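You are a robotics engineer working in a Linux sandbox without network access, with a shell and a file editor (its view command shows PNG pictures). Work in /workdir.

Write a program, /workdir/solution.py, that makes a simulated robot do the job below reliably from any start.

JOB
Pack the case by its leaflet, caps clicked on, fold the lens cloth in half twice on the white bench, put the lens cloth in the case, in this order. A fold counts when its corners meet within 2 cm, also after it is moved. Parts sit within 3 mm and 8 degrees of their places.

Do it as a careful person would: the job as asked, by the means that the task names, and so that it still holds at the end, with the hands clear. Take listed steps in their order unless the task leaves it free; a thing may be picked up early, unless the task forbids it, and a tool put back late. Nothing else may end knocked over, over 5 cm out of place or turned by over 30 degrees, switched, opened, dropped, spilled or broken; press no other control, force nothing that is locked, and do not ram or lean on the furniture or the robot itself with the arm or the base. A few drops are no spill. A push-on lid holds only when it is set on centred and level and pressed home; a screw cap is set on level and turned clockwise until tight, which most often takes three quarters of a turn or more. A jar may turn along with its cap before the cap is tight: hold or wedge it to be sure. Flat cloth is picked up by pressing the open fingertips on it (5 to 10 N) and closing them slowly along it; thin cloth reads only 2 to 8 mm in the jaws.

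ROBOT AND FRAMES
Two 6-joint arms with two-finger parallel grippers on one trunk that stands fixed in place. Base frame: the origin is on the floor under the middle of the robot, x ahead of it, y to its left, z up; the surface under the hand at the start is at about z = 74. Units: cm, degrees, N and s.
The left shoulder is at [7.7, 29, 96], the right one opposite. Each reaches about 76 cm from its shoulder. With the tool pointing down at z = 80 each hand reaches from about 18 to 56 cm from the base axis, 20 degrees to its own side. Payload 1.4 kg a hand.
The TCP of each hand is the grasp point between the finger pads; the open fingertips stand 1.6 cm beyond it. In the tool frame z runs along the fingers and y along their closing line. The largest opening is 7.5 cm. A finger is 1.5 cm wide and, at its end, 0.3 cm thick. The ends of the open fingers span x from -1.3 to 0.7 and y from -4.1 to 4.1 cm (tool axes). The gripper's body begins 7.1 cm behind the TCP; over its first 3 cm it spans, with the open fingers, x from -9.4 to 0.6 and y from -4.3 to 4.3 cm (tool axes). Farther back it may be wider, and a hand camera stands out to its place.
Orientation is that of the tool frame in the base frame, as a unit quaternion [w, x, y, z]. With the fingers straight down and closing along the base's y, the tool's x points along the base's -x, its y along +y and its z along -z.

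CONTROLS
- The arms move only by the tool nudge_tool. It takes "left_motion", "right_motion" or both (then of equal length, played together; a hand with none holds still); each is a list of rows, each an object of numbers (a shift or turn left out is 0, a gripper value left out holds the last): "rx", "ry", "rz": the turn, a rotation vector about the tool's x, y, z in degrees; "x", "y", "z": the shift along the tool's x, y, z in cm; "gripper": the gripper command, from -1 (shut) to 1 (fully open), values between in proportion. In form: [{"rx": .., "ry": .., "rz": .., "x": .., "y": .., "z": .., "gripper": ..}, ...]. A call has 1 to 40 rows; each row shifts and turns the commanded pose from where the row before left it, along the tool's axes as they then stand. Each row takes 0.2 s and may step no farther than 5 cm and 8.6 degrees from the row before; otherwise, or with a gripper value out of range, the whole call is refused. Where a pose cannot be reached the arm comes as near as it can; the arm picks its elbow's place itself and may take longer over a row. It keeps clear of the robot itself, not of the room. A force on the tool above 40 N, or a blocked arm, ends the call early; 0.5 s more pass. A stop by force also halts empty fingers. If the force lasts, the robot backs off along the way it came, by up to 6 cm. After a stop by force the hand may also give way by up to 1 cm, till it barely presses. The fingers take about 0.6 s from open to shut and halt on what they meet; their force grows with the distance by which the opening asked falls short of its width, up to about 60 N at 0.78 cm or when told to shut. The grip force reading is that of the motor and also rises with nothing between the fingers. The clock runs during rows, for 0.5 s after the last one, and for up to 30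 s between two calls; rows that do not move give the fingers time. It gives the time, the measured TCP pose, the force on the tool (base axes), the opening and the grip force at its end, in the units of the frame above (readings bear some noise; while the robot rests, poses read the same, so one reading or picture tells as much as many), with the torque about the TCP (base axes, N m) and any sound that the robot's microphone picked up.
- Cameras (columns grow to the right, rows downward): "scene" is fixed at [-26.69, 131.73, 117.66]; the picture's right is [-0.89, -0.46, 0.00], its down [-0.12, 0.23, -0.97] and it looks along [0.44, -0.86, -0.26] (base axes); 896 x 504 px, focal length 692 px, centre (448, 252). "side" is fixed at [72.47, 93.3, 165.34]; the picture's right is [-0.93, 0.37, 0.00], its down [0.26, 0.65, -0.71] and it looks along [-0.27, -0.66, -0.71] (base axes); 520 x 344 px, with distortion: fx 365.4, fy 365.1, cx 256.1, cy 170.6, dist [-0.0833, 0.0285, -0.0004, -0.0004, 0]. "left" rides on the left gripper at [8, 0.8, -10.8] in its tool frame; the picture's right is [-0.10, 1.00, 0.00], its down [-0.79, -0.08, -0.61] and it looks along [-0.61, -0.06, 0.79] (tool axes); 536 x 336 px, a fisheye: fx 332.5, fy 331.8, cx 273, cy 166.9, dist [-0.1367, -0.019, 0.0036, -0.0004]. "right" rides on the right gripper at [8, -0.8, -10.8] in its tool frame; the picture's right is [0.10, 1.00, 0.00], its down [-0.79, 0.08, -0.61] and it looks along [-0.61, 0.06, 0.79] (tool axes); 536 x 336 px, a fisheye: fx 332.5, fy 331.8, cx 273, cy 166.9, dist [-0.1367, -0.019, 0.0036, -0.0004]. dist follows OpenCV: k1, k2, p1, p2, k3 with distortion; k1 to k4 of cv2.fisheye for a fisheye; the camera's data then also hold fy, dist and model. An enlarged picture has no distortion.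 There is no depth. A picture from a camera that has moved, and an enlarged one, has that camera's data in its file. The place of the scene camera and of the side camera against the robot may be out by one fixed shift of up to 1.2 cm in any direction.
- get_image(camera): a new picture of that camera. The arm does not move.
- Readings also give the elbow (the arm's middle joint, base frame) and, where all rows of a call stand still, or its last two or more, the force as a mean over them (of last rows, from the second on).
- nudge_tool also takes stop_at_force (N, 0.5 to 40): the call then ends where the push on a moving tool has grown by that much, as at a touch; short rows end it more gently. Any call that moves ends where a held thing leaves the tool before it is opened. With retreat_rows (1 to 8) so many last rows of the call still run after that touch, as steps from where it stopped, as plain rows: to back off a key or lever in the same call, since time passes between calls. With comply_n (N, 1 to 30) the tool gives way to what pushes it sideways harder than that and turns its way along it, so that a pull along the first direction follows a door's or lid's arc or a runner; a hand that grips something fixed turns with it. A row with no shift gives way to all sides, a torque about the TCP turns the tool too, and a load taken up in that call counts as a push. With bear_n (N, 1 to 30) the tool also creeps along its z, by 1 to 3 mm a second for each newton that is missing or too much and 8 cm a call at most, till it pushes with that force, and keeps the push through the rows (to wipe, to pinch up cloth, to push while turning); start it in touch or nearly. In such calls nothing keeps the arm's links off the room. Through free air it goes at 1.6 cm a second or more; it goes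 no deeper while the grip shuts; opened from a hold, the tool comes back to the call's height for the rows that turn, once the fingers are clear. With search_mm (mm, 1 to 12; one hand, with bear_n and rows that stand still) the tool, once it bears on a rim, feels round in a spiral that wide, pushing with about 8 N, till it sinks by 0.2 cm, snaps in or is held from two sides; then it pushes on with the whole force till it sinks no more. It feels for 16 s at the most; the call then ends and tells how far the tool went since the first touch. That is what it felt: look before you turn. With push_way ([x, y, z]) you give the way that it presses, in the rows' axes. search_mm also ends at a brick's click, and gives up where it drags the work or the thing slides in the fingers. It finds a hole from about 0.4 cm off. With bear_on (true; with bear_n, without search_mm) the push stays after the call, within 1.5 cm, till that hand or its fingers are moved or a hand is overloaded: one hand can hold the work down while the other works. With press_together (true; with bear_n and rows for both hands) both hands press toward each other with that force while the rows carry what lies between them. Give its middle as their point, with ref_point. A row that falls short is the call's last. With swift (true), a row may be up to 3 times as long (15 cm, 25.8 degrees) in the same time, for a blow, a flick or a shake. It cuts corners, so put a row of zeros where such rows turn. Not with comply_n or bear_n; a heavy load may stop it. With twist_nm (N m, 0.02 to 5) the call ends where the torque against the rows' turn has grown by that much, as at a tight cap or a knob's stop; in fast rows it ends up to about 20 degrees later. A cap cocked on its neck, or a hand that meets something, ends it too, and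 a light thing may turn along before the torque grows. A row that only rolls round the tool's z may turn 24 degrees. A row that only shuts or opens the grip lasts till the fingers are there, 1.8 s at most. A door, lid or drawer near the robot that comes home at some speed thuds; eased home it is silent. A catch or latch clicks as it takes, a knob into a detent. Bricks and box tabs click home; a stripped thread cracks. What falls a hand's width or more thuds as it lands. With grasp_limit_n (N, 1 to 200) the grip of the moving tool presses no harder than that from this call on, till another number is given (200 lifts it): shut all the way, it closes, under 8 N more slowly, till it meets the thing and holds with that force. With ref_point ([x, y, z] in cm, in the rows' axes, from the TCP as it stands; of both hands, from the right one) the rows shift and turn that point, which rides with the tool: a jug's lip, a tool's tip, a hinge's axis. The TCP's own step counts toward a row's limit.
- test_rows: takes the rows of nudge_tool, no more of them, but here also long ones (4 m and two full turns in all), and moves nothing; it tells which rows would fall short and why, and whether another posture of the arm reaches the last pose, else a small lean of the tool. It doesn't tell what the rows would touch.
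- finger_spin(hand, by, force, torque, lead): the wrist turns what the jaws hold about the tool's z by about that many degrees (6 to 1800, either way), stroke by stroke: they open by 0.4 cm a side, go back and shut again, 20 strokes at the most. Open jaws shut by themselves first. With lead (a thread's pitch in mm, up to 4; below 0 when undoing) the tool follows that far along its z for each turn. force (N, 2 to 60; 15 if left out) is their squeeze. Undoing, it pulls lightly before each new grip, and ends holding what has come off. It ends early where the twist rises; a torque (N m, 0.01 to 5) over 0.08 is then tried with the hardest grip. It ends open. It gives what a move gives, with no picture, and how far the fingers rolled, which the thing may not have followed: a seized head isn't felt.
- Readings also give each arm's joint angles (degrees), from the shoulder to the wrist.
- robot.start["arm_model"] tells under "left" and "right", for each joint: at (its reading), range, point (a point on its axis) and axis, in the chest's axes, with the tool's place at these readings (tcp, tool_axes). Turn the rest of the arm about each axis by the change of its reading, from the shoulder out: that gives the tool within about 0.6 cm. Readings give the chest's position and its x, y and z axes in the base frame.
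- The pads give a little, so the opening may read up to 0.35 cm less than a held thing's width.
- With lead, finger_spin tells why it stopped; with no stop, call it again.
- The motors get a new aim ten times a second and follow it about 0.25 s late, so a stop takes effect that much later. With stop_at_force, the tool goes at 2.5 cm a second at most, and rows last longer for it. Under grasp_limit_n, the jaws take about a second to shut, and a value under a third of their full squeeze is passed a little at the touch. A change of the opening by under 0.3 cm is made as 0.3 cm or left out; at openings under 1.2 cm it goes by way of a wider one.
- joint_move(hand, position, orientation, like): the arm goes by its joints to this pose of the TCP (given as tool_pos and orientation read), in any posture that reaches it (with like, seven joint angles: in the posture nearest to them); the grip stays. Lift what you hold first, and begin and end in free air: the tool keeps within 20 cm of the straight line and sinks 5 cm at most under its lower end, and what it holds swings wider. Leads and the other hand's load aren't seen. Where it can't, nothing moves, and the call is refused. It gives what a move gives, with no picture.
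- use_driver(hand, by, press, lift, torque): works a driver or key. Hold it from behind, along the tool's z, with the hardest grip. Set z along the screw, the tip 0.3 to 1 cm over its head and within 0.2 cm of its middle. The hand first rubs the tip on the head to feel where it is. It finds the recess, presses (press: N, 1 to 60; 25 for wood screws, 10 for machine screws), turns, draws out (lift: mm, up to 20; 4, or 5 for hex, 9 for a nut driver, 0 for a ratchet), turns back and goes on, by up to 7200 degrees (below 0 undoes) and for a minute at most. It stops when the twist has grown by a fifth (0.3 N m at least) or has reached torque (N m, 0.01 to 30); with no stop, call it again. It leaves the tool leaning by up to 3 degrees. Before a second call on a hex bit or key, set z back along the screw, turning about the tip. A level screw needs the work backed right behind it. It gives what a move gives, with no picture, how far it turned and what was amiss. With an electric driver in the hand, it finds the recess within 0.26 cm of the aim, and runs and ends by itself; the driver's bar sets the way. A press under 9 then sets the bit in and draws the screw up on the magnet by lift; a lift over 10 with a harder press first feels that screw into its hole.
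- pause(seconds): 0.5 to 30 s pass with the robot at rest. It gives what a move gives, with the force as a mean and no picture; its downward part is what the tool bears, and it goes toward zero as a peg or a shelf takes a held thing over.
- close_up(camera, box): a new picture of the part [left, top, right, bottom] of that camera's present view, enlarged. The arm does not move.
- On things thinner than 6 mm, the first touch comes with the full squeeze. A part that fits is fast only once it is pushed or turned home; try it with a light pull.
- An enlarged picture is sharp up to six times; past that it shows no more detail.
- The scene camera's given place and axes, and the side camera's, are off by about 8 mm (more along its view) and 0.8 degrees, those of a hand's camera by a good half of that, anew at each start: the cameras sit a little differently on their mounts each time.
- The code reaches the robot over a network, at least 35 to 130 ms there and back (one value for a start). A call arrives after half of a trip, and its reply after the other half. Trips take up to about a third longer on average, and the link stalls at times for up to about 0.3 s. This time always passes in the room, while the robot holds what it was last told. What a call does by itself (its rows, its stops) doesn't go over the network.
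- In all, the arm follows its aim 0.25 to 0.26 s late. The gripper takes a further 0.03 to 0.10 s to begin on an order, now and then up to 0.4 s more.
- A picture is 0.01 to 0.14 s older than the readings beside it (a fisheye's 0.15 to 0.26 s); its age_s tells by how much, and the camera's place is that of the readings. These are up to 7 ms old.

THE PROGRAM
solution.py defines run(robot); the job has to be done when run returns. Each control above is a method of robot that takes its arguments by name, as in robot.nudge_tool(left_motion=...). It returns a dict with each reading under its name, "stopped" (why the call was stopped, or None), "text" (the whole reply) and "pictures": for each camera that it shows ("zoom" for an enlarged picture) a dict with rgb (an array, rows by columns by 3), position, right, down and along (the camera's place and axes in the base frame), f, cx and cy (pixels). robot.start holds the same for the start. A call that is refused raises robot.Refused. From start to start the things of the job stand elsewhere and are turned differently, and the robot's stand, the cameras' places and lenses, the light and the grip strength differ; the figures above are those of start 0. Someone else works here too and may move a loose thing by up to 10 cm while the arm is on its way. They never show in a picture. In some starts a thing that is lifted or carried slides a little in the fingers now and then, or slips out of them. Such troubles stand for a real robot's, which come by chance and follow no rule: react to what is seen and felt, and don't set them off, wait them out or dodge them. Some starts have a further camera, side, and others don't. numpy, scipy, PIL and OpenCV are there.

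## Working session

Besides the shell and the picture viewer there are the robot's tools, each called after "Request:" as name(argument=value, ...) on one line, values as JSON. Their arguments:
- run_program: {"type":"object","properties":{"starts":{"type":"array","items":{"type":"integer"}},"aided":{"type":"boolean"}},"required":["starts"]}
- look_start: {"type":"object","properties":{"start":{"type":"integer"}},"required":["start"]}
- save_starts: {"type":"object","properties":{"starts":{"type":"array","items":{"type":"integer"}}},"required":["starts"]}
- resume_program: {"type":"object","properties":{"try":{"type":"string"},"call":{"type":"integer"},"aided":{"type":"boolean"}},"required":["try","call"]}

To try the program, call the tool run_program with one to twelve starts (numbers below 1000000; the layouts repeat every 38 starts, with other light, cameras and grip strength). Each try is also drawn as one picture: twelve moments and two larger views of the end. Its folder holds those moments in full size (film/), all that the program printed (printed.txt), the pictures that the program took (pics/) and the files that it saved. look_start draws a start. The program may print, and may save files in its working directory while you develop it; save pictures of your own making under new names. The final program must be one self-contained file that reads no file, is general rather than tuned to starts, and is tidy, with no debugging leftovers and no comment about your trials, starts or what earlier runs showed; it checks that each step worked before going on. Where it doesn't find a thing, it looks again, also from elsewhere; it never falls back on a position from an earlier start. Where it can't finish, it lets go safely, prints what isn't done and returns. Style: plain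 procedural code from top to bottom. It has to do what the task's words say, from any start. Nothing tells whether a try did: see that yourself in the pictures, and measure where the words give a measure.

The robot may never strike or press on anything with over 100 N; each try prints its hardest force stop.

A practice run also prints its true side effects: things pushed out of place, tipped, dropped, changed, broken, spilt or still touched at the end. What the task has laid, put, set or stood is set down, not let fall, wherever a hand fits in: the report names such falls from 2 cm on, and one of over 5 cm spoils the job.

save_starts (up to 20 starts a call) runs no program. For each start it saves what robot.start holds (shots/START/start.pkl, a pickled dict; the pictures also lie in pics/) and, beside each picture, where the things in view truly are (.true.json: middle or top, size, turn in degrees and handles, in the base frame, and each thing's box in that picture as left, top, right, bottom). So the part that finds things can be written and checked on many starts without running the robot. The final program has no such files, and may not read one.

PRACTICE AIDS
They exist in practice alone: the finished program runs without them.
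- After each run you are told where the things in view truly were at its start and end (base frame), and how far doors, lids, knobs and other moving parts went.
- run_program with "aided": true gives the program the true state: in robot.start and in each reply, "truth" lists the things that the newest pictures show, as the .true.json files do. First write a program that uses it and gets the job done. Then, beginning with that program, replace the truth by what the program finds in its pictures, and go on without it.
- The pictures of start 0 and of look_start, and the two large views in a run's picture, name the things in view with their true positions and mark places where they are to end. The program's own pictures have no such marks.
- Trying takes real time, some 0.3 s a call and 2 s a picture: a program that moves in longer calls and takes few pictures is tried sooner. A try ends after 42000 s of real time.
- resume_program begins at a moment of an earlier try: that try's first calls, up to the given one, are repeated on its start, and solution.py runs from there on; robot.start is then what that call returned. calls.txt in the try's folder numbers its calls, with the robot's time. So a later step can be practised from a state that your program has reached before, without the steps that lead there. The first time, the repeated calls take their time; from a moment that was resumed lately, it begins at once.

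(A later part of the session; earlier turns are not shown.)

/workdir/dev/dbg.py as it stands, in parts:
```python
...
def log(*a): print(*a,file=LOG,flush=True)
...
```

```bash
cd /workdir/dev; cat x60.py; cat p8.py
```

```text
def closing(kind,width,force):
    hands=list(SIDE);W['squeeze'].update(dict.fromkeys(hands,200));ws=list(np.arange(width,1.25,-.35))
    if kind=='A': return set_all_fingers(hands,ws+[0,0])
    if kind=='D': return set_all_fingers(hands,ws+[1.05,.7,.36,.02])
    ok=set_all_fingers(hands,ws)
    if kind in 'BE': W['squeeze'].update(dict.fromkeys(hands,6))
    if kind in 'CE':
        for h in hands: press(h,TIP,1.5)
    return set_all_fingers(hands,[0,0]) and ok
def fold_first(piece):
    middle,line,width,length=piece;downs={};park('left');rng=np.random.default_rng(START);ax=direction(line+np.array([-90,0]))
    for hand,(place,yaw,fence) in line_ends(middle,line,width-2*INSET).items():
        downs[hand]=aim_between(hand,leaning(np.r_[place,BENCH],yaw,upright_lean(hand,place,yaw,fence))[0],piece)
    def cs(): r=tc();return np.zeros((4,2)) if r is None else r[:,:2]
    c0=cs();I={'left':[0,3],'right':[1,2]}
    for k in range(2 if MOCK else 15):
        kind='ABCDE'[(k+START)%5];c=cs();at={}
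        for h in SIDE:
            at[h]=shift(*(c-c0)[I[h]].mean(0)+[rng.uniform(-2.5,1),-SIDE[h]*rng.uniform(0,.8)]@ax)@downs[h];land(h,at[h],4.2,8)
        a=cs();ok=closing(kind,4.2,8);b=cs();w1=[opening(h) for h in SIDE];g=[W['reply'][h+'_gripper_force'] for h in SIDE]
        for h in SIDE: press(h,TIP,0)
        w2=[opening(h) for h in SIDE];low={h:tool_now(h) for h in SIDE};lift(SIDE,1)
        W['squeeze'].update(dict.fromkeys(SIDE,200));set_all_fingers(SIDE,[0,0]);e=cs();w3=[opening(h) for h in SIDE]
        for i,h in enumerate(SIDE): log('P',kind,h,int(ok),'%.1f'%norm(a[I[h][0]]-a[I[h][1]]),*((b-a)[I[h]]@ax[0]).round(1),*((e-a)[I[h]]@ax[0]).round(1),w1[i],w2[i],w3[i],g[i])
        glide_all(low)
        for h in SIDE: press(h,TIP,6)
        set_all_fingers(SIDE,np.arange(1.3,6.3,.7))
        for h in SIDE: press(h,TIP,0)
        lift(SIDE,2.5)
    raise KeyError
# ---------------------------------------------------------------- handling the cloth

TIP = shift(.7, 0, 1.6)     # the corner of the fingertips that meets the bench
INSET = 1.2                 # how far from the cloth's side the fingertips pinch
LEANS = np.array([(turn, pitch, roll) for turn in range(-36, 37, 12) for pitch in range(-15, 46, 10)
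                  for roll in range(-45, 61, 15)], float)
UPRIGHT = LEANS[(LEANS[:, 2] == 0) & (LEANS[:, 1] > 0)]
# First fold: how far past the middle each hand pinches, and its roll in laying down.
PAST, ROLL = {'left': .05, 'right': -.1}, {'left': 15, 'right': 45}
GIRTH = np.array([8, 8, 8, 8, 6, 5, 4.5, 4.5, 4.5, 4.5])    # radii of an arm, from the shoulder to the hand
OPT = dict(tilt=4.5, lead=1.3, out=.9, hook=3.1, side=.3, endz=.8, inl=2.0, dip=2.7, nip=1.4, tuck=1.4, reopen=1)
STRICT = (10, 30, 12)       # leeway of the lean in laying down
NO_WAY = 50                 # the cost of what cannot be done
# Ways of the fingertips: distance to the side on which the cloth comes to lie, and height.
HOVER = np.array([(0, 0), (0, 7)])
LAY = np.array([(20, 14.5), (19, 12.2), (14, 10.3), (9, 7), (5, 3.5), (0, 1.2)])
GAPE = 4.7                  # opening of the fingers before they scoop
PULL = 13.0                 # how far the strip is drawn in as its near end is lifted


def leaning(points, yaw, leans):
    """Tool poses with the fingertips at the points, for each lean (turn, pitch and roll) from the yaw."""
    turn, pitch, roll = np.reshape(leans, (-1, 3)).T
    R = Rotation.from_euler('ZXY', np.c_[yaw + turn, roll, 180 - pitch], degrees=True).as_matrix()
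    poses = np.tile(np.eye(4), np.shape(points)[:-1] + (len(R), 1, 1))
    poses[..., :3, :3], poses[..., :3, 3] = R, np.asarray(points)[..., None, :] - R @ TIP[:3, 3]
    return poses


def way_points(places, line, way):
    """The points of a way that ends at each of the places, coming from the left of the line."""
    xy = np.reshape(places, (-1, 1, 2)) + way[:, :1] * direction(line + 90)
    return np.dstack([xy, np.broadcast_to(BENCH + way[:, 1], xy.shape[:2])])


def lean_costs(hand, points, yaw, leans, liked=(0, 15, 0), fence=(0, np.inf), leeway=(25, 50, 45)):
    """What each lean costs at each point; much if out of reach, in the way of things, or beyond the fence.

    The fence keeps the hands apart. It is given by its bearing and its distance from the fingertips.
    """
    hull = hand_points(5)[::2] - TIP[:3, 3]
    cloud = hull[hull[:, 2] < -3] @ leaning(np.zeros(3), yaw, leans)[:, :3, :3].transpose(0, 2, 1)
    room = joint_room(hand, leaning(points, yaw, leans))
    free = (room > -8) & ((cloud[..., :2] @ direction(fence[0])).max(1) < fence[1])
    index = np.nonzero(free)
    cloud = points[index[:-1]][:, None] + cloud[index[-1]]
    free[index] = (on_map(W['floor'], cloud) < cloud[..., 2] - 1).all(1)
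    return (3 * np.exp(-np.maximum(room, -8) / 3) + NO_WAY * (room < 0) + 9 * NO_WAY * ~free
            + (((leans - liked) / leeway) ** 2).sum(1))


def line_ends(middles, line, span):
    """Place, yaw and fence of each hand on a line: far apart both face along it, close together they face each other."""
    left, right = (middles + s * span / 2 * direction(line) for s in (1, -1))
    if span > 20:
        return {'right': (right, line, (line, 7.5)), 'left': (left, line, (line + 180, span - 9))}
    return {'right': (right, line, (line, 3.5)), 'left': (left, line + 180, (line + 180, 3.5))}


def skeleton(hand, poses):
    """Middles of balls, with the radii in GIRTH, that fill the arm at each of the poses."""
    q = np.radians(joints_for(hand, poses))
    out = np.c_[direction(-SIDE[hand] * np.degrees(q[:, 0])), np.zeros(len(q))]
    angles = np.c_[q[:, 1], q[:, 1] + q[:, 2] - np.pi / 2, q[:, 1] + q[:, 2]][:, [0, 0, 0, 1, 2, 2, 2, 2], None]
    links = np.array([8.8, 8.8, 8.8, 6, 6.1, 6.1, 6.1, 6.1])[:, None] * (np.sin(angles) * out[:, None] + np.cos(angles) * [0, 0, 1])
    arm = [6, 30 * SIDE[hand], 96] + 2 * out[:, None] + np.cumsum(links, 1)
    return np.hstack([arm, placed_points(poses, np.array([(-4.4, 0, -16.6), (-4.4, 0, -11)]))])


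def lean_pair(point, line, span, liked, leeway=(25, 50, 45)):
    """The cost and the poses of the best leans for both hands around a point, with the arms clear of each other."""
    costs, poses, balls = [], [], []
    for hand, (place, yaw, fence) in line_ends(point[:2], line, span).items():
        cost = lean_costs(hand, np.r_[place, point[2]][None], yaw, LEANS, liked[hand], fence, leeway)[0]
        good = cost.argsort()[:60]
        costs.append(cost[good])
        poses.append(leaning(np.r_[place, point[2]], yaw, LEANS[good]))
        balls.append(skeleton(hand, poses[-1]))
    gaps = (norm(balls[0][:, None, :, None] - balls[1][:, None]) - GIRTH[:, None] - GIRTH).min((2, 3))
    cost = costs[0][:, None] + costs[1] + np.exp(np.minimum(4 - gaps, 6))
    i, j = np.unravel_index(cost.argmin(), cost.shape)
    note(('gap', gaps[i, j]))
    return cost[i, j], {'right': poses[0][i], 'left': poses[1][j]}


def both_cost(middles, line, span, way):
    """For each middle the cost of having both hands upright on the line, at the heights of the way."""
    return sum(lean_costs(hand, way_points(places, line, way), yaw, UPRIGHT, fence=fence).mean(1).min(-1)
               for hand, (places, yaw, fence) in line_ends(middles, line, span).items())


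def lay_cost(end, line, span):
    """The cost of drawing the hanging cloth down till the fingertips are around the end."""
    liked = {hand: (0, 20, ROLL[hand]) for hand in SIDE}
    first, middle, last = way_points(end, line, LAY[[0, 3, -1]])[0]
    return np.mean([lean_pair(first, line, span, liked)[0], lean_pair(middle, line, span, liked)[0],
                    lean_pair(last, line, span, liked, STRICT)[0]])


def flip_costs(middles, line, width, length):
    """For each middle of a strip, the cost of laying its near end on its far end."""
    ahead, span = direction(line - 90), width - 3.1
    starts = middles - (length / 2 - 3) * ahead
    room = (middles - PULL * ahead)[:, 0] - abs(ahead[1]) * width / 2 - W['front']
    return (both_cost(starts - ahead, line, span, HOVER) + both_cost(starts - 4 * ahead, line, span, np.array([(0, 13)]))
            + both_cost(starts + (length - 1 - PULL) * ahead + 2 * direction(line), line, span, HOVER) + room / 15 + NO_WAY * (room < 2))


def free_places(line, width, length, step=2.0):
    """Middles at which such a rectangle lies on the bench, clear of all things."""
    middles = grid_points(np.arange(W['front'] + 6, 62, step), np.arange(-40, 40, step))[:, :2]
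    ground = spots((middles[:, None], line, width, length), *grid_points(*[np.linspace(-1, 1, 15)] * 2).T[:2])
    return middles[((on_map(W['floor'], ground) == BENCH) & (ground[..., 0] > W['front'])).all(1)]


def cheapest(options, what):
    """The rest of the option whose first entry, its cost, is the lowest."""
    best = min(options, key=lambda option: option[0], default=[np.inf])
    note(('cost', what, round(best[0], 1)))
    if best[0] > NO_WAY / 3:
        raise Trouble('there is no way to ' + what)
    return best[1:]


def fingertips(hand):
    return (tool_now(hand) @ TIP)[:3, 3]


def set_all_fingers(hands, widths):
    return send({hand: [joints_for(hand, W['command'][hand])] * len(widths) for hand in hands}, widths)


def bear_down(hand, force):
    for _ in range(3):
        height = fingertips(hand)[2]
        press(hand, TIP, force)
        if height - fingertips(hand)[2] < .6:
            break


def land(hand, down, width, force):
    """Presses the open fingertips on the cloth at the pose."""
    glide(hand, shift(z=.8) @ down, 1.5, width)
    settle(hand, shift(z=.8) @ down, within=(.15, .15, .4, .7, .7, 3))
    glide(hand, shift(z=-.2) @ down, .4)
    bear_down(hand, force)


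def pinch(hands, width, force, sweep=(0, 0)):
    """Closes the fingers along the cloth on which they press; gives the hands that have not got it.

    With a sweep the hands move that way meanwhile, so that the finger on that side stays where it is.
    """
    W['squeeze'].update(dict.fromkeys(hands, 200))
    widths = np.r_[np.arange(width, 1.25, -.35), 0, 0]
    steps = np.outer((width - np.maximum(widths, .6)) / 2 + OPT['lead'], sweep)
    if not send({hand: [joints_for(hand, shift(*step) @ W['command'][hand]) for step in steps] for hand in hands}, widths):
        for hand in hands:
            press(hand, TIP, force)
        set_all_fingers(hands, [0, 0])
    for hand in hands:
        press(hand, TIP, 0)
    return [hand for hand in hands if opening(hand) < .08]


def scoop(downs, inward):
    """Gathers all layers at an edge of the cloth: one finger sweeps in over the bench while the other stays on the cloth."""
    for hand, down in downs.items():
        tip = (down @ TIP)[:3, 3]
        land(hand, pose(rot(OPT['tilt'] * np.r_[inward[1], -inward[0], 0]), tip) @ shift(*-tip) @ down, GAPE, 6)
    note('landed2')
    return pinch(downs, GAPE, 6, inward)


def glide_all(ends):
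    follow(paths_to({hand: tool_now(hand) for hand in ends}, ends, 1))


def lift(hands, height):
    glide_all({hand: shift(z=height) @ tool_now(hand) for hand in hands})


def unpinch(hands, width):
    """Opens the fingers and lifts them off."""
    widths = np.minimum(np.arange(1.3, width + 1, .6), width)
    follow({hand: [tool_now(hand)] * len(widths) for hand in hands}, widths)
    lift(hands, 6)


def slide(piece, goal, goal_line):
    """Draws the flat cloth over the bench under both fingertips, till its middle lies at the goal."""
    middle, line, width, length = piece
    steps = np.linspace(0, 1, 3 + int(max(norm(goal - middle), abs(goal_line - line) / 3) / 1.5))
    frames = np.array([pose(rot([0, 0, line - 90 + k * (goal_line - line)]), [*(middle + k * (goal - middle)), BENCH])
                       for k in steps])
    options = []
    for x, y, _ in grid_points(np.array([-1, 0, 1]) * (length / 2 - 5), np.array([-1, 0, 1]) * (width / 2 - 5.5)):
        way = apply(frames[-1], [x, y, 0]) - apply(frames[0], [x, y, 0])
        lead = unit(way) @ (apply(frames[0], [x, y, 0]) - frames[0][:3, 3])
        for hand in SIDE:
            for yaw in range(-180, 180, 30):
                for pitch in (5, 20, 35):
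                    poses = frames @ tool([x, y, 0], yaw, pitch) @ inv(TIP)
                    room, cloud = joint_room(hand, poses).min(), placed_points(poses, hand_points(6)[::2])
                    if room > 2 and (on_map(W['floor'], cloud) < cloud[..., 2] + 1).all():
                        options.append((-norm(way) - lead + pitch / 10 + 20 / room, hand, poses))
    hand, poses = cheapest(options, 'slide the cloth into reach')
    use(hand)
    travel(hand, shift(z=2) @ poses[0], 6)
    settle(hand, shift(z=.6) @ poses[0], within=(.5, .5, .4, .6, .6, 5))
    follow({hand: [poses[0]] * 8 + list(poses)}, bear_n=3)
    lag = (poses[-1] @ TIP)[:2, 3] - fingertips(hand)[:2]       # the soft wrist stays behind by about as much each time
    follow({hand: path_to(tool_now(hand), shift(*lag) @ poses[-1], least=8)}, bear_n=3)
    glide(hand, shift(z=4) @ tool_now(hand), 1.5)


def bring_near(piece):
    """Slides the flat cloth to where both hands reach the ends of its midline; tells whether that was needed."""
    middle, line, width, length = piece
    now, options = both_cost(middle, line, width - 2 * INSET, HOVER)[0], []
    for goal_line in range(70, 111, 10):
        middles = free_places(goal_line, width - 1, length - 1, 1.5)
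        cost = both_cost(middles, goal_line, width - 2 * INSET, HOVER) + norm(middles - middle) / 40
        options += [(c + abs(goal_line - line) / 100, m, goal_line) for c, m in zip(cost, middles)]
    goal, goal_line = cheapest(options + [(now - .8, middle, line)], 'reach the cloth with both hands')
    if goal is not middle:
        slide(piece, goal, goal_line)
    return goal is not middle


# ---------------------------------------------------------------- folding

def pose_to_see(hand, down, places):
    """The pose nearest to a hover over down at which the hand's camera shows most of the ground around the places."""
    view, wrist = W['open view'][hand], shift(-4.4, 0, -24)
    around = np.vstack([grid_points([x - 1.6, x + 1.6], [y - 1.6, y + 1.6]) for x, y in places])
    options = []
    for tilt, height, _ in grid_points(np.arange(0, 36, 5), np.arange(7, 20)):
        T = shift(z=height) @ down @ wrist @ twist([0, 0, 0, 0, tilt, 0]) @ inv(wrist)
        cloud = apply(T, hand_points(4))
        if (T @ TIP)[2, 3] > BENCH + 5.5 and (cloud[:, 2] > on_map(W['floor'], cloud) + 1.5).all():
            hidden = ~usable(view, project(view, apply(view['tool'] @ inv(T), around)))
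            options.append((hidden.sum() + tilt / 25 + height / 15 + np.maximum(1 - joint_room(hand, T), 0), T))
    return cheapest(options, 'look at the cloth')[0]


def upright_lean(hand, place, yaw, fence):
    return UPRIGHT[lean_costs(hand, way_points(place, 0, HOVER), yaw, UPRIGHT, fence=fence)[0].sum(0).argmin()]


def view_from_above(hand, down, places):
    """Takes a picture of the places and then hovers over the pose."""
    travel(hand, pose_to_see(hand, down, places), 4)
    view = look(hand)
    glide(hand, shift(z=4) @ down)
    return view


def aim_between(hand, down, piece):
    """Moves the pose for a pinch at the hand's side of the flat cloth till it is midway between the two corners."""
    line, place, out = piece[1], (down @ TIP)[:2, 3], direction(piece[1]) * SIDE[hand]
    corners, ahead = spots(piece, [1, -1], SIDE[hand]), direction(line - 90)
    view = view_from_above(hand, down, corners)
    seen = [see_corner(view, corner, bearing(corner - piece[0])) for corner in corners]
    edge = see_edge(view, place + INSET * out - 2.5 * ahead, 5 * ahead, -out)
    moved = [ahead @ (found - corner) for found, corner in zip(seen, corners) if found is not None]
    note(('aim', hand, *seen, edge))
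    if edge is None and not moved:
        raise Trouble('the cloth is not where it was')
    return shift(*((np.mean(moved) if moved else 0) + PAST[hand]) * ahead - (edge or 0) * out) @ down


def move_line(point, line, span, liked, leeway=(25, 50, 45), width=None):
    """Brings the fingertips of both hands together onto a line around a point; with a width they open on the way."""
    left, right = fingertips('left'), fingertips('right')
    start, start_line, ways = (left + right) / 2, bearing(left - right), {hand: [tool_now(hand)] for hand in SIDE}
    for k in np.linspace(0, 1, 2 + int(max(norm(point - start) / 6, abs(line - start_line) / 15)))[1:]:
        cost, poses = lean_pair(start + k * (point - start), start_line + k * (line - start_line), span, liked, leeway)
        note(('pair', cost))
        for hand, way in paths_to({hand: way[-1] for hand, way in ways.items()}, poses, .4 if width else 1.5, 4).items():
            ways[hand] += way
    widths = width and np.minimum(opening('left') + .7 * np.arange(2, len(ways['left']) + 1), width)
    if not follow({hand: way[1:] for hand, way in ways.items()}, widths) or min(map(opening, SIDE)) < .06:
        raise Trouble('the cloth slipped from the fingers')


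def plan_strip(piece):
    """Where the fingertips end the first fold, and on what line, so that both hands reach the strip for the second."""
    middle, line, width, length = piece
    options = []
    for goal_line in range(-20, 31, 10):
        middles = free_places(goal_line, width + 3, length / 2 + 3)
        again = flip_costs(middles, goal_line + 90, length / 2, width) + norm(middles - middle) / 100
        for i in again.argsort()[:12]:
            end = middles[i] - (length / 4 - 2.3) * direction(goal_line + 90)
            options.append((again[i] + lay_cost(end, goal_line, width - 2 * INSET) + abs(goal_line) / 100, end, goal_line))
    return cheapest(options, 'lay down the folded cloth')


def fold_first(piece):
    """Lifts the cloth by both ends of its midline, so that the halves hang together, and draws it down as a strip."""
    middle, line, width, length = piece
    goal, goal_line = plan_strip(piece)
    leans, downs = {}, {}
    park('left')
    for hand, (place, yaw, fence) in line_ends(middle, line, width - 2 * INSET).items():
        leans[hand] = upright_lean(hand, place, yaw, fence)
        downs[hand] = aim_between(hand, leaning(np.r_[place, BENCH], yaw, leans[hand])[0], piece)
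    note(('fold', goal, goal_line, *leans.values()))
    empty = list(downs)
    for gape in (4.2, 4.6, 5.2):
        for hand in empty:
            land(hand, downs[hand], gape, 8)
        pinch(empty, gape, 8)
        lift(empty, 1.5)
        empty = [hand for hand in SIDE if opening(hand) < .08]
        if not empty:
            break
        note(('aim', 'again', empty))
        lift(empty, 2)
    else:
        raise Trouble('the hands did not get the cloth')
    note('pinched')
    left, right = fingertips('left'), fingertips('right')
    span, rolled = norm(left - right) - .3, {hand: (0, leans[hand][1], ROLL[hand]) for hand in SIDE}
    lift(SIDE, 2)
    move_line((left + right) / 2 + [0, 0, 15.5], bearing(left - right), span, leans)
    for k, point in enumerate(way_points(goal, goal_line, LAY)[0]):
        move_line(point, goal_line, span, *((leans,) if k < 1 else (rolled,) if k < 4 else (rolled, STRICT)))
    unpinch(SIDE, 3.5)
    note('rel')
    park_both()
    return goal + (length / 4 - 2.3) * direction(goal_line + 90), goal_line + 90, length / 2, width


def scoop_end(piece):
    """Scoops up both layers of the strip's near end. Gives the leans, and how far from the side the left hand holds."""
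    _, line, width, _ = piece
    axes, inl = direction(line + np.array([-90, 0])), OPT['inl']
    ends = line_ends(spots(piece, -1, 0) + [GAPE / 2 - OPT['out'], (1.1 - inl) / 2] @ axes, line, width - 1.1 - inl)
    leans, corners, empty = {hand: upright_lean(hand, *end) for hand, end in ends.items()}, {}, list(ends)
    park('left')
    for _ in range(4):
        downs = {}
        for hand in empty:
            corner, down = spots(piece, -1, SIDE[hand]), leaning(np.r_[ends[hand][0], BENCH], ends[hand][1], leans[hand])[0]
            seen = see_corner(view_from_above(hand, down, [corner]), corner, line + 90 - 45 * SIDE[hand])
            note(('aim', hand, corner, seen))
            corners[hand] = corner if seen is None else seen
            downs[hand] = shift(*corners[hand] - corner) @ down
        empty = scoop(downs, axes[0])
        note('shut2')
        if not empty:
            inset, holds = (corners['left'] - fingertips('left')[:2]) @ axes[1], {hand: tool_now(hand) for hand in SIDE}
            glide_all({hand: shift(*.9 * axes[0], 4) @ T for hand, T in holds.items()})
            left_behind = cloth_share(look('left'), corners['left'] + [1.2, -1.5] @ axes, .8)
            note(('aim', 'behind', round(left_behind, 2)))
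            note('lifted2')
            empty = [hand for hand in SIDE if opening(hand) < .08 or hand == 'left' and left_behind > .4]
            if not empty:
                return leans, inset
            glide_all({hand: shift(*-axes[0] * (hand in empty), .5) @ T for hand, T in holds.items()})
        unpinch(empty, 3)
    raise Trouble('the hands do not get both layers of the cloth')


def fold_second(piece):
    """Lays the strip's near end on its far end and strokes it flat."""
    middle, line, width, length = piece
    axes = direction(line + np.array([-90, 0]))
    cheapest([flip_costs(middle[None], line, width, length)], 'fold the strip')
    leans, inset = scoop_end(piece)
    start, across = (fingertips('left') + fingertips('right'))[:2] / 2, (fingertips('left') - fingertips('right'))[:2]
    span, turn = norm(across) - .2, 0
    for along, z in (-6.9, 13), (-3.9, 10.5):
        move_line(np.r_[start + along * axes[0], BENCH + z], bearing(across), span, leans)
    note('way2')
    far = spots(piece, 1, 1) + [-PULL, 1.3] @ axes
    for along, aside, z in (-5, 1.5, 5), (-2.5, 1.5, 2.7), (0, .5, 1.8), (0, 0, OPT['endz']):
        end = far + [along - OPT['hook'], aside - inset - OPT['side']] @ axes - span / 2 * direction(line + turn)
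        move_line(np.r_[end, BENCH + z], line + turn, span, leans, STRICT)
        seen = see_corner(look('left'), far, line - 45) if aside else None
        note(('aim', 'far', far, seen, round(inset, 1)))
        far = far if seen is None else seen
        other = see_corner(look('right'), far - width * axes[1], line - 135, height=1.2) if aside and not along else None
        turn = turn if other is None else np.clip(bearing(far - other) - line, -6, 6)
    note('laid2')
    for along, z in (4.4, .6), (4.4, -.4), (4.4, 2.5), (0, 2.5), (OPT['dip'] - 1.85, .9), (OPT['dip'] - 1.85, -.2):
        move_line(np.r_[end + along * axes[0], BENCH + z], line + turn, span, leans, STRICT, 3.4)
        if along == 4.4 and z != .6: note('stroked2')
    bear_down('left', 6)
    note('borne2')
    widths = np.linspace(3.4, 3.4 - OPT['nip'], 5)
    set_fingers('left', widths[1:])
    note('nipped2')
    set_fingers('left', widths[-2::-1] if OPT['reopen'] else widths[-1:])
    press('left', TIP, 0)
    note('opened2')
    move_line(np.r_[end + (OPT['dip'] - 1.85) * axes[0], BENCH + 7], line + turn, span, leans)
    note('rel2')
    park('right')
    W['active'] = 'left'
    return far - [length / 4, width / 2] @ axes, line, width, length / 2


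# ---------------------------------------------------------------- bringing the folded cloth into the case

NIP = 2.5       # how far from the closed corner the fingertips pinch
TRAIL = 10.0    # how far behind the fingertips lies the point about which the dragged cloth turns
LANE = -21.0    # the x, in the case's frame, along which it passes the case


def drag_way(place, course, reach):
    """Points of the fingertips and courses that draw the cloth along the front of the case and slantwise into the bay.

    The cloth's middle is reach behind the fingertips.
    """
    case = W['scene']['case']
    slant = direction(45)
    pivot = apply(inv(case), np.r_[place - TRAIL * direction(course), BENCH])[:2]
    stations = [(LANE, min(pivot[1] - 8, CASE_HALF[1] + 12)), BAY_MIDDLE + LANE * slant / slant[0],
                BAY_MIDDLE - (TRAIL - reach) * slant]
    stations = stations[2 if pivot[1] - pivot[0] < BAY_MIDDLE[1] + 4 else 1 if pivot[1] < CASE_HALF[1] + 14 else 0:]
    pivots, courses = [pivot], [course - bearing(case[:, 0])]
    for station in stations:
        turn = (bearing(station - pivots[-1]) - courses[-1] + 180) % 360 - 180
        swing, run = 1 + int(abs(turn) / 9), 1 + int(norm(station - pivots[-1]) / 2)
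        pivots += [pivots[-1]] * swing + list(np.linspace(pivots[-1], station, run + 1)[1:])
        courses += list(courses[-1] + turn * np.minimum(np.arange(1, swing + run + 1) / swing, 1))
    xy = np.array(pivots) + TRAIL * direction(np.array(courses))
    outside = (abs(xy) - CASE_HALF).max(1)
    heights = np.interp(outside, [4, 8], [CASE_RIM + 1.5, 1.6])
    return apply(case, np.c_[xy, heights]), np.array(courses) + bearing(case[:, 0])


def plan_drag(points, courses):
    """The hand, its pose for the pinch and its poses along as much of the way as is best done with one hold."""
    holds = []
    for hand in SIDE:
        for flip in (0, 180):
            along = np.array([lean_costs(hand, p[None], c + flip, LEANS, (0, 20, 0))[0] for p, c in zip(points, courses)])
            take = np.array([lean_costs(hand, way_points(p[:2], 0, HOVER), c + flip, UPRIGHT, (0, 20, 0))[0].mean(0)
                             for p, c in zip(points, courses)]) + (UPRIGHT[:, 0] / 12) ** 2 + 9 * (points[:, 2:] > BENCH + 2)
            holds.append((hand, flip, along, take))
    rest = np.zeros(len(points))
    for i in range(len(points) - 2, -1, -1):
        options = [(2 + take[i].min() + np.maximum.accumulate(along[i:].min(1))[1:] + rest[i + 1:], hand, flip, along, take)
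                   for hand, flip, along, take in holds]
        cost, hand, flip, along, take = min(options, key=lambda option: option[0].min())
        rest[i] = cost.min()
    cheapest([(rest[0] - 4,)], 'bring the cloth to the case')
    poses = [leaning(p, c + flip, LEANS[k])[0] for p, c, k in zip(points[:cost.argmin() + 2], courses, along.argmin(1))]
    return hand, leaning(np.r_[points[0, :2], BENCH], courses[0] + flip, UPRIGHT[take[0].argmin()])[0], poses


def stow(piece, course):
    """Draws the folded cloth by its closed corner, which points along the course, into the bay."""
    for _ in range(4):
        middle, line, width, length = piece
        reach = np.hypot(width, length) / 2 - NIP
        place = middle + reach * direction(course)
        points, courses = drag_way(place, course, reach)
        hand, down, poses = plan_drag(points, courses)
        note(('drag', hand, place, course, heading(down), len(poses), len(points)))
        use(hand)
        travel(hand, shift(z=7) @ down, 6)
        corner = place + NIP * direction(course)
        seen = see_corner(look(hand), corner, course, 4, .7)
        down = down if seen is None else shift(*seen - corner) @ down
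        land(hand, down, 6, 5)
        if pinch([hand], 6, 5):
            raise Trouble('the hand did not get the cloth')
        note('nipped')
        way = sum((path_to(A, B, 1.5, 5) for A, B in zip([tool_now(hand)] + poses[1:], poses[1:])), [])
        for i in range(0, len(way), 12):
            if not follow({hand: way[i:i + 12]}) or opening(hand) < .08:
                raise Trouble('the cloth slipped from the fingers')
            note('dragged')
        glide(hand, shift(z=BENCH + 1.2 - fingertips(hand)[2]) @ tool_now(hand), .6)
        course = courses[len(poses) - 1]
        piece = fingertips(hand)[:2] - reach * direction(course), course + 45, width, length
        unpinch([hand], 4.5)
        note('left')
        piece = rectangle(see_cloth(hand, piece)[0], course + 45)
        course = piece[1] - 45
        note(('aim', 'bay', apply(inv(W['scene']['case']), [*piece[0], BENCH])[:2] - BAY_MIDDLE, piece[1:]))
        if len(poses) == len(points):
            return
    raise Trouble('the cloth does not get into the bay')
```

```bash
cd /workdir/dev; cat > pa.py <<'E'
import sys,glob,numpy as np,collections
R=collections.defaultdict(list)
for f in sorted(glob.glob('../runs/%s_*/log.txt'%sys.argv[1])):
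    k=0
    for l in open(f):
        p=l.split()
        if 'P' in p[:3]:
            i=p.index('P');p=p[i:]
            R[p[1]].append([k//2,p[2]=='left']+[float(x) for x in p[3:]]);k+=1
for kind in sorted(R):
    a=np.array(R[kind]);print(kind,len(a))
    for nm,m in(('len>27',a[:,3]>27),('25-27',(a[:,3]<=27)&(a[:,3]>25)),('<25',a[:,3]<=25)):
        b=a[m]
        if len(b)==0: continue
        d0,d1,e0,e1,w1,w2,w3=b[:,4:11].T
        asym=(e0+e1)
        print('  ',nm,len(b),'stop',int((b[:,2]==0).sum()),'jam',int((w1>.28).sum()),'lost',int((w3<.08).sum()),'suck',int((np.maximum(abs(e0),abs(e1))>2.9).sum()),'asym mean %.2f sd %.2f'%(asym[w3>.08].mean(),asym[w3>.08].std()),'e0 %.2f e1 %.2f'%(np.median(e0),np.median(e1)))
E
python3 pa.py 093; grep -h ' P \|^P ' ../runs/093_start1037/log.txt | head -40
```

```text
A 60
   len>27 8 stop 0 jam 3 lost 0 suck 1 asym mean -0.78 sd 0.84 e0 1.30 e1 -2.10
   25-27 4 stop 0 jam 0 lost 0 suck 2 asym mean -0.60 sd 2.49 e0 1.05 e1 -2.15
   <25 48 stop 2 jam 20 lost 3 suck 4 asym mean -0.16 sd 1.85 e0 1.10 e1 -1.05
B 60
   len>27 4 stop 0 jam 0 lost 0 suck 0 asym mean -0.45 sd 0.27 e0 1.50 e1 -1.85
   25-27 8 stop 0 jam 3 lost 0 suck 1 asym mean -0.04 sd 1.07 e0 1.15 e1 -1.65
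   <25 48 stop 4 jam 31 lost 2 suck 1 asym mean 0.26 sd 1.75 e0 0.90 e1 -0.50
C 60
   len>27 12 stop 0 jam 0 lost 0 suck 0 asym mean -0.73 sd 0.77 e0 1.25 e1 -1.90
   25-27 4 stop 1 jam 0 lost 0 suck 0 asym mean -0.47 sd 1.32 e0 0.85 e1 -1.55
   <25 44 stop 1 jam 5 lost 3 suck 3 asym mean 0.07 sd 1.49 e0 1.05 e1 -0.70
D 60
   len>27 8 stop 3 jam 3 lost 0 suck 0 asym mean -0.28 sd 0.83 e0 1.55 e1 -1.75
   25-27 13 stop 2 jam 4 lost 0 suck 3 asym mean -0.24 sd 1.23 e0 0.90 e1 -1.70
   <25 39 stop 9 jam 17 lost 0 suck 3 asym mean 0.04 sd 1.64 e0 1.00 e1 -0.40
E 60
   len>27 9 stop 0 jam 2 lost 0 suck 3 asym mean -0.52 sd 0.93 e0 1.50 e1 -2.00
   25-27 6 stop 0 jam 1 lost 0 suck 1 asym mean -0.23 sd 1.15 e0 1.15 e1 -1.20
   <25 45 stop 2 jam 18 lost 2 suck 7 asym mean -0.45 sd 1.78 e0 0.10 e1 -1.00
P C left 1 28.5 1.6 -2.0 1.6 -2.2 0.22 0.22 0.22 9.8
P C right 1 28.0 1.0 -2.4 0.8 -2.6 0.22 0.22 0.22 9.8
P D left 0 27.5 1.3 -1.3 2.0 -1.3 0.63 0.63 0.18 0.1
P D right 0 26.9 0.7 -1.7 0.2 -1.7 0.58 0.58 0.13 0.0
P E left 1 28.1 1.4 -1.8 1.4 -1.9 0.22 0.22 0.16 7.0
P E right 1 24.5 0.0 -1.6 0.1 -1.6 0.47 0.43 0.14 7.4
P A left 1 27.7 0.7 -1.9 0.5 -2.1 0.18 0.18 0.18 53.2
P A right 1 23.3 1.2 -1.4 0.9 -2.1 0.2 0.2 0.18 53.1
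P B left 1 26.9 1.0 -1.5 0.8 -2.4 1.37 0.22 0.2 1.4
P B right 1 21.7 1.3 0.6 1.3 0.7 0.23 0.23 0.23 20.9
P C left 1 26.0 1.1 -2.1 0.9 -2.4 0.18 0.18 0.18 53.0
P C right 1 22.0 1.0 0.3 0.9 0.3 0.14 0.14 0.14 52.8
P D left 0 25.6 1.4 -0.4 1.0 -1.7 0.65 0.65 0.18 0.3
P D right 0 21.3 0.1 -0.1 -0.0 0.3 0.74 0.74 0.2 0.3
P E left 1 23.1 0.6 0.5 0.6 0.5 0.22 0.22 0.16 7.2
P E right 1 22.8 1.9 -0.4 1.7 -0.4 0.25 0.25 0.2 8.5
P A left 1 24.0 1.5 0.4 1.2 0.1 0.2 0.2 0.2 53.2
P A right 1 23.3 2.6 -0.2 2.5 -0.2 0.2 0.2 0.2 52.3
P B left 1 25.1 0.9 0.2 0.9 0.1 0.22 0.22 0.16 7.0
P B right 1 23.0 1.7 0.0 1.5 0.2 0.16 0.22 0.16 53.1
P C left 1 25.3 0.8 -2.4 0.8 -2.7 0.16 0.16 0.16 53.1
P C right 1 21.8 1.5 0.4 1.3 0.6 0.22 0.22 0.22 9.6
P D left 1 22.9 -0.5 -1.8 -0.5 -1.8 0.2 0.2 0.2 44.8
P D right 1 22.2 1.0 0.3 1.0 0.3 0.34 0.16 0.16 7.6
P E left 1 23.3 -0.2 -1.5 -0.2 -1.8 0.16 0.16 0.16 26.8
P E right 1 21.4 0.0 -1.3 -0.1 -1.2 0.32 0.32 0.23 9.3
P A left 1 22.1 2.3 1.5 2.1 1.4 0.2 0.2 0.2 53.1
P A right 1 21.4 -0.9 -1.6 -0.9 -1.5 0.86 0.85 0.85 28.2
P B left 1 23.9 1.3 0.5 1.3 0.3 1.1 0.23 0.2 8.4
P B right 1 22.1 -0.5 -0.5 -0.7 -0.4 0.45 0.23 0.2 3.9
```

```bash
cd /workdir/dev; cat p3.py; cat p9.py
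```

```text
# ---------------------------------------------------------------- moving the arms

SLACK = np.array([.15, .9, .3, .45, .45, .4])       # degrees by which each joint trails its command
STIFFNESS = np.array([1.4, 1.4, 1.4, .175, .175, .175])     # N m per degree


def call(tool_name, **arguments):
    try:
        W['reply'] = getattr(W['robot'], tool_name)(**arguments)
    except W['robot'].Refused as refusal:
        raise Trouble('the robot refused a move: %s' % refusal)
    W['heard'] += ' '.join(line for line in W['reply']['text'].split('\n') if line.startswith('heard'))
    return W['reply']


def path_to(A, B, step=3.0, turn=6.0, least=1):
    """Poses along the straight way from A to B, without A."""
    v = between(A, B)
    n = max(least, int(np.ceil(max(norm(v[:3]) / step, norm(v[3:]) / turn))))
    return [A @ twist(v * k / n) for k in range(1, n + 1)]


def paths_to(starts, ends, step=3.0, turn=6.0):
    """Straight ways for each hand in ends, all with the same number of poses."""
    n = max(len(path_to(starts[hand], T, step, turn)) for hand, T in ends.items())
    return {hand: path_to(starts[hand], T, step, turn, n) for hand, T in ends.items()}


def send(angles, widths=None, **how):
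    """Commands each hand through its list of joint angles; tells whether all rows ran."""
    poses, grips = {hand: [W['command'][hand]] for hand in angles}, []
    for i, row in enumerate(zip(*angles.values())):
        ways = paths_to({hand: way[-1] for hand, way in poses.items()},
                        {hand: forward(hand, q) for hand, q in zip(angles, row)}, 4.9, 8.4)
        for hand, way in ways.items():
            poses[hand] += way
        grips += [{} if widths is None else {'gripper': float(min(2 * widths[i] / FULL_OPEN - 1, 1))}] * len(way)
    for i in range(0, len(grips), 40):
        rows = {hand + '_motion': [dict(zip(('x', 'y', 'z', 'rx', 'ry', 'rz'), map(float, between(A, B))), **grip)
                                   for A, B, grip in zip(way[i:], way[i + 1:], grips[i:i + 40])]
                for hand, way in poses.items()}
        reply = call('nudge_tool', **rows, **how, grasp_limit_n=max(W['squeeze'][hand] for hand in angles))
        for hand, way in poses.items():
            W['command'][hand] = way[:i + 41][-1]
            if read_joints(hand)[2] < 16:       # an elbow that is past straight doesn't come back by itself
                anchor(hand, W['command'][hand])
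            elif reply['stopped'] or how or 'out of reach' in reply['text'] or hand in W['adrift']:
                anchor(hand, read_pose(hand))
        if reply['stopped']:
            return False
    return True


def learn_sag(hand, before):
    """Updates the middle of each joint's dead band from a move in free air that began at these angles."""
    q, sag = read_joints(hand), W['sag'][hand]
    lag = joints_for(hand, W['command'][hand]) - q
    found = np.where(abs(q - before) > .12, lag - SLACK * np.sign(q - before), np.clip(sag, lag - SLACK, lag + SLACK))
    W['sag'][hand] = np.clip(sag + .3 * (found - sag), -1.5, 1.5)


def motor_angles(hand, T):
    """What the joints read when the tool really is at the pose, or as near to it as they go."""
    low, high = LIMITS[:, 0] + [1, 1, 25, 1, 1, 1], LIMITS[:, 1] - 1
    q = real = np.clip(joints_for(hand, T), low, high)
    for _ in range(4):
        q = np.clip(real - joint_error(hand, steering(hand, q)), low, high)
    return q


def anchor(hand, command):
    """Commands a pose by the joints, after which the commanded pose is known exactly; if refused, it is adrift."""
    W['command'][hand] = command
    W['adrift'].add(hand)
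    with contextlib.suppress(Trouble):
        call('joint_move', hand=hand, position=command[:3, 3].tolist(), like=np.insert(joints_for(hand, command), 2, 0).tolist(),
             orientation=np.roll(Rotation.from_matrix(command[:3, :3]).as_quat(), 1).tolist())
        W['adrift'].remove(hand)


def follow(ways, width=None, **how):
    """Runs each hand along its list of poses, each joint's command leading by its dead band."""
    angles = {}
    for hand, poses in ways.items():
        q = np.array([read_joints(hand)] + [motor_angles(hand, T) for T in poses])
        angles[hand] = q[1:] + W['sag'][hand] + SLACK * np.tanh(np.diff(q, axis=0) / .05)
    return send(angles, None if width is None else np.broadcast_to(width, len(poses)), **how)


def glide(hand, T, step=3.0, width=None):
    return follow({hand: path_to(tool_now(hand), T, step, 2.5 * step)}, width)


def set_fingers(hand, widths):
    """Runs the fingers through the widths while the arm's command stays."""
    return send({hand: [joints_for(hand, W['command'][hand])] * len(widths)}, widths)


def miss_of(hand, goal, grip):
    """Shift and turn (base axes) still needed to bring the frame grip, which rides on the tool, to the goal."""
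    now = tool_now(hand) @ grip
    v = between(now, goal)
    return np.r_[now[:3, :3] @ v[:3], now[:3, :3] @ v[3:]]


def settle(hand, goal, grip=np.eye(4), within=(.1, .1, .2, 1.5, 1.5, 3), tries=8):
    """Brings the frame grip to the goal although the joints stick and slip, by moving few of them at a time."""
    extra = np.zeros(6)
    for _ in range(tries):
        miss = miss_of(hand, goal, grip) / within
        if max(norm(miss[:2]), *abs(miss[2:])) < 1:
            return True
        q = read_joints(hand)
        now = tool_now(hand)
        J = jacobian(hand, joints_for(hand, now), shift(*(now @ grip)[:3, 3])) / np.array(within)[:, None]
        options = []
        for subset in range(1, 64):
            moving = np.array([subset >> i & 1 for i in range(6)], bool)
            K = J * moving
            step = np.linalg.solve(K.T @ K + .05 * np.eye(6), K.T @ miss)
            step = np.sign(step) * np.maximum(abs(step), np.minimum(SLACK, .3))
            options.append((((miss - K @ step) ** 2).sum() + ((K * np.minimum(SLACK, .3) / 2) ** 2).sum(), step))
        step = min(options, key=lambda option: option[0])[1]
        if not send({hand: [q + step + W['sag'][hand] + np.sign(step) * (SLACK + extra)]}):
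            return False
        learn_sag(hand, q)
        stuck = (step != 0) & ((read_joints(hand) - q) * np.sign(step) < .12)
        extra = np.where(stuck, np.minimum(extra + .1, .6), 0)
    return False


# ---------------------------------------------------------------- keeping clear

def hand_points(width):
    """Points on the outside of the fingers, the palm, the wrist and the camera, in the tool frame."""
    points = []
    for z in (1.6, 1, .3, -.5, -1.5, -2.8, -4.2, -5.6, -7.1):
        front, thick = -.9 + .98 * (z - 1.6), .35 + .22 * (1.6 - z)
        points += [(x, s * (width / 2 + y), z) for x in np.linspace(front, .7, 2 + int((.7 - front) / 1.3))
                   for y in (0, thick) for s in (1, -1)]
    points += [(x, y, z) for x in np.linspace(-9.4, .7, 6) for y in np.linspace(-4.5, 4.5, 7) for z in (-7.1, -10.1)]
    points += [(-4.4 + r * np.cos(t), r * np.sin(t), z) for r, z in ((3.2, -13), (4.5, -16), (4.5, -20), (4.5, -24))
               for t in np.arange(12) * np.pi / 6]
    points += [(x, y, z) for x in (2.5, 4.5, 6.5, 8.3, 10.2) for y in (-2.3, -.8, .8, 2.3) for z in (-10.2, -13)]
    return np.array(points)


def part_points(name):
    return np.vstack([ring_points(0, 0, z, r, 1)[:, :3] for z, r in SHAPE[name] if r > 0])


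def obstacles(points, skip=()):
    """For each of the blocks and discs that the scene is made of: how far beside it the points lie, and its top."""
    def beside(xy, middle, half):
        return np.maximum(abs(xy[..., 0] - middle[0]) - half[0], abs(xy[..., 1] - middle[1]) - half[1])

    yield beside(points, (0, 0), (17, 45)), 85.5                        # the robot's own beam and shoulders
    yield np.hypot(points[..., 0] - 6.5, abs(points[..., 1]) - 30) - 5.5, 140.0
    for name, T in W['scene'].items():
        if name == 'case':
            local = apply(inv(T), points)
            edge = beside(local, (0, 0), CASE_HALF)
            yield edge, BENCH + FOAM_TOP
            yield abs(edge + .18) - .18, BENCH + CASE_RIM
            yield beside(local, (0, 3.08), (CASE_HALF[0], .18)), BENCH + DIVIDER
            for front, top in ((13, 4), (14.5, 8), (16, 13), (18, 28)):     # the leaflet leans back behind the case
                yield beside(local, (front + 20, 3), (20, 28)), BENCH + top
        elif name not in skip:
            outline = np.vstack([SHAPE[name], (SHAPE[name][1:] + SHAPE[name][:-1]) / 2])
            if T[2, 2] > .95:
                distance = norm(points[..., :2] - T[:2, 3])
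                for z, r in outline:
                    if ((outline >= (z, r)).all(1)).sum() == 1:
                        yield distance - r, T[2, 3] + z
            else:
                for z, r in outline:
                    middle = apply(T, [0, 0, z])
                    yield norm(points[..., :2] - middle[:2]) - r, middle[2] + r * norm(T[:2, 2])


def floor_under(points, margin, skip=()):
    """The height of the highest thing within the margin of each point, seen from above."""
    height = np.full(points.shape[:-1], BENCH)
    for distance, top in obstacles(points, skip):
        height[(distance < margin) & (height < top)] = top
    return height


def floor_map(margin, skip=()):
    return floor_under(grid_points(*[np.arange(-100, 100, .4)] * 2), margin, skip).reshape(500, 500)


def on_map(heights, points):
    return heights[tuple(np.clip(points[..., i] * 2.5 + 250.5, 0, 499).astype(int) for i in (0, 1))]


def crowding(clouds, skip=()):
    """For each cloud of points a cost that grows as it nears things; about 1 where it all but touches one."""
    cost = np.exp((BENCH - clouds[..., 2].min(-1)) / .3)
    for distance, top in obstacles(clouds, skip):
        cost += np.exp(np.minimum(-np.maximum(distance, clouds[..., 2] - top).min(-1) / .3, 9))
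    return cost


def placed_points(poses, points):
    return np.einsum('nij,kj->nki', poses[:, :3, :3], points) + poses[:, None, :3, 3]


def heading(T):
    """Yaw and pitch of a tool pose."""
    yaw = np.degrees(np.arctan2(-T[0, 1], T[1, 1]))
    along = rot([0, 0, -yaw]) @ T[:3, 2]
    return np.array([yaw, np.degrees(np.arctan2(along[0], -along[2]))])


def route(hand, A, B, width, load=()):
    """Poses from A to B along the lowest and shortest curve that clears everything, or None.

    load is a held thing's name and points on it, in the tool frame.
    """
    points = np.vstack([hand_points(width), *load[1:]])
    qa, qb = joints_for(hand, A), joints_for(hand, B)
    t = np.linspace(0, 1, 20 + int(max(norm(B[:2, 3] - A[:2, 3]), norm(qb - qa) / 4)))[:, None]
    poses = np.array([forward(hand, q) for q in qa + t * (qb - qa)])
    cloud = placed_points(poses, points) - poses[:, None, :3, 3]
    pulls = np.array([(0, 0)] + [(r * np.cos(a), r * np.sin(a)) for r in (10, 24) for a in np.arange(8) * np.pi / 4])
    ways = (A[:2, 3] + t * t * (3 - 2 * t) * (B[:2, 3] - A[:2, 3]) + 3 * t * (1 - t) ** 2 * pulls[:, None, None]
            + 3 * t * t * (1 - t) * pulls[:, None]).reshape(-1, len(t), 2)
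    run = np.cumsum(norm(np.diff(ways, axis=1, prepend=ways[:, :1])), 1)
    swept = ways[:, :, None] + cloud[..., :2]
    poses, options = np.tile(poses, (len(ways), 1, 1, 1)), []
    for margin, penalty in ((2.2, 0), (1.5, 2), (.9, 6), (.4, 12)):
        need = (on_map(floor_map(margin, load[:1]), swept) + margin - cloud[..., 2]).max(-1)
        need = np.maximum(need, min(A[2, 3], B[2, 3]))
        need[:, [0, -1]] = np.maximum(need[:, [0, -1]], [A[2, 3], B[2, 3]])
        heights = (need[:, None] - np.maximum(abs(run[..., None] - run[:, None]) - 1.2, 0)).max(-1)
        poses[..., :3, 3] = np.dstack([ways, heights])
        room = joint_room(hand, poses).min(1)
        cost = (penalty + .12 * run[:, -1] + heights.max(1) / 2 + heights.mean(1) / 2 + np.maximum(4 - room, 0) / 2
                + np.where(room > min(0, *joint_room(hand, np.array([A, B]))) - 4, 0, np.inf))
        options.append((cost.min(), poses[cost.argmin()].copy()))
        if cost.min() < heights.min() + 12:
            break
    cost, poses = min(options, key=lambda option: option[0])
    if np.isinf(cost):
        return None
    poses = np.array([A] + path_to(A, poses[0], .5) + list(poses) + path_to(poses[-1], B, .5))
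    rows = np.cumsum(np.maximum(norm(np.diff(poses[:, :3, 3], axis=0)) / (2 if load else 3),
                                abs(np.diff(joints_for(hand, poses), axis=0)).max(1) / 7))
    return list(poses[1:][np.diff(np.floor(rows), prepend=0) > 0]) + [B]


def travel(hand, T, width=None, load=()):
    poses = route(hand, tool_now(hand), T, max(opening(hand), width or 0), load)
    if poses is None:
        raise Trouble('there is no free way for the %s hand' % hand)
    if not follow({hand: poses}, width):
        raise Trouble('the %s hand met something on its way' % hand)


def back_off():
    """Lifts the empty hands that are low, after something has gone amiss."""
    for hand in SIDE:
        W['squeeze'][hand] = 200
        if tool_now(hand)[2, 3] < BENCH + 12:
            set_fingers(hand, [max(opening(hand), 4)] * 2)
            glide(hand, shift(z=6) @ tool_now(hand), 1)


def park(hand):
    """Takes the hand out of the way, to where its camera overlooks the case."""
    place = np.array([26, 44 * SIDE[hand], 103])
    target = apply(W['scene'].get('case', shift(55, -20)), [-3, 6, 0])
    travel(hand, tool(place, bearing(target - place), 25), FULL_OPEN)


def park_both():
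    park('left')
    park('right')
    W['active'] = None




# ---------------------------------------------------------------- the job

def let_cloth_go():
    """Lowers what the hands hold of the cloth, lets go and gets the hands out of the way."""
    holding = [hand for hand in SIDE if opening(hand) < 1.2]
    if holding:
        follow(paths_to({hand: tool_now(hand) for hand in holding},
                        {hand: shift(z=on_map(W['floor'], fingertips(hand)) + 1.5 - fingertips(hand)[2]) @ tool_now(hand)
                         for hand in holding}, 1))
        unpinch(holding, 4)
    back_off()
    park_both()


def fold_cloth():
    """Folds the cloth twice, looking at its outline before and after each step. Gives the packet's rectangle."""
    piece = rectangle(W['cloth']) if len(W['cloth']) else (apply(W['scene']['case'], [-8, 35, 0])[:2], 90, 40, 40)
    piece, slides = rectangle(see_cloth('left', piece)[0]), 0
    side = (piece[2] + piece[3]) / 2
    for _ in range(10):
        try:
            if min(piece[2:]) > .75 * side:
                slides += 1
                if slides > 4 or not bring_near(piece):
                    note(('stage', 'FLAT', piece))
                    piece = fold_first(piece)
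            elif piece[3] > .75 * side:
                note(('stage', 'STRIP', piece))
                piece = fold_second(piece)
            elif piece[2] < .75 * side:
                note(('stage', 'PACKET', piece))
                return piece
        except Trouble:
            note(('trouble',))
            let_cloth_go()
        piece = rectangle(see_cloth('left', piece)[0], piece[1])
    raise Trouble('the cloth does not get folded')


def run(robot):
    W.update({'robot': robot, 'reply': robot.start, 'heard': '', 'active': None, 'command': {}, 'open view': {},
              'scene': {}, 'lost': {}, 'missed': [], 'clicked': set(), 'adrift': set(),
              'whites': {hand: [] for hand in SIDE}})
    for key, value in (('offset', np.zeros(6)), ('drift', np.zeros(3)), ('mount', np.eye(4)), ('sag', np.zeros(6)),
                       ('squeeze', 200)):
        W[key] = dict.fromkeys(SIDE, value)
    to_do = ['packing the case', 'folding the cloth', 'putting the cloth in the case']
    try:
        views = survey()
        W['front'], W['cloth'] = find_front(views), cloth_outline(views)[0]
        pack_case()
        to_do.pop(0)
        note(('stage', 'PACKED', None))
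        W['floor'] = floor_map(1.5)
        packet = fold_cloth()
        to_do.pop(0)
        stow(packet, packet[1] + 135)
        to_do.pop(0)
        park(W['active'])
    except Trouble as trouble:
        note(('trouble',))
        print('Not done: %s, as %s.' % (', '.join(to_do) or 'parking the hand', trouble))
        with contextlib.suppress(Trouble):
            let_cloth_go() if 'floor' in W else back_off()
```

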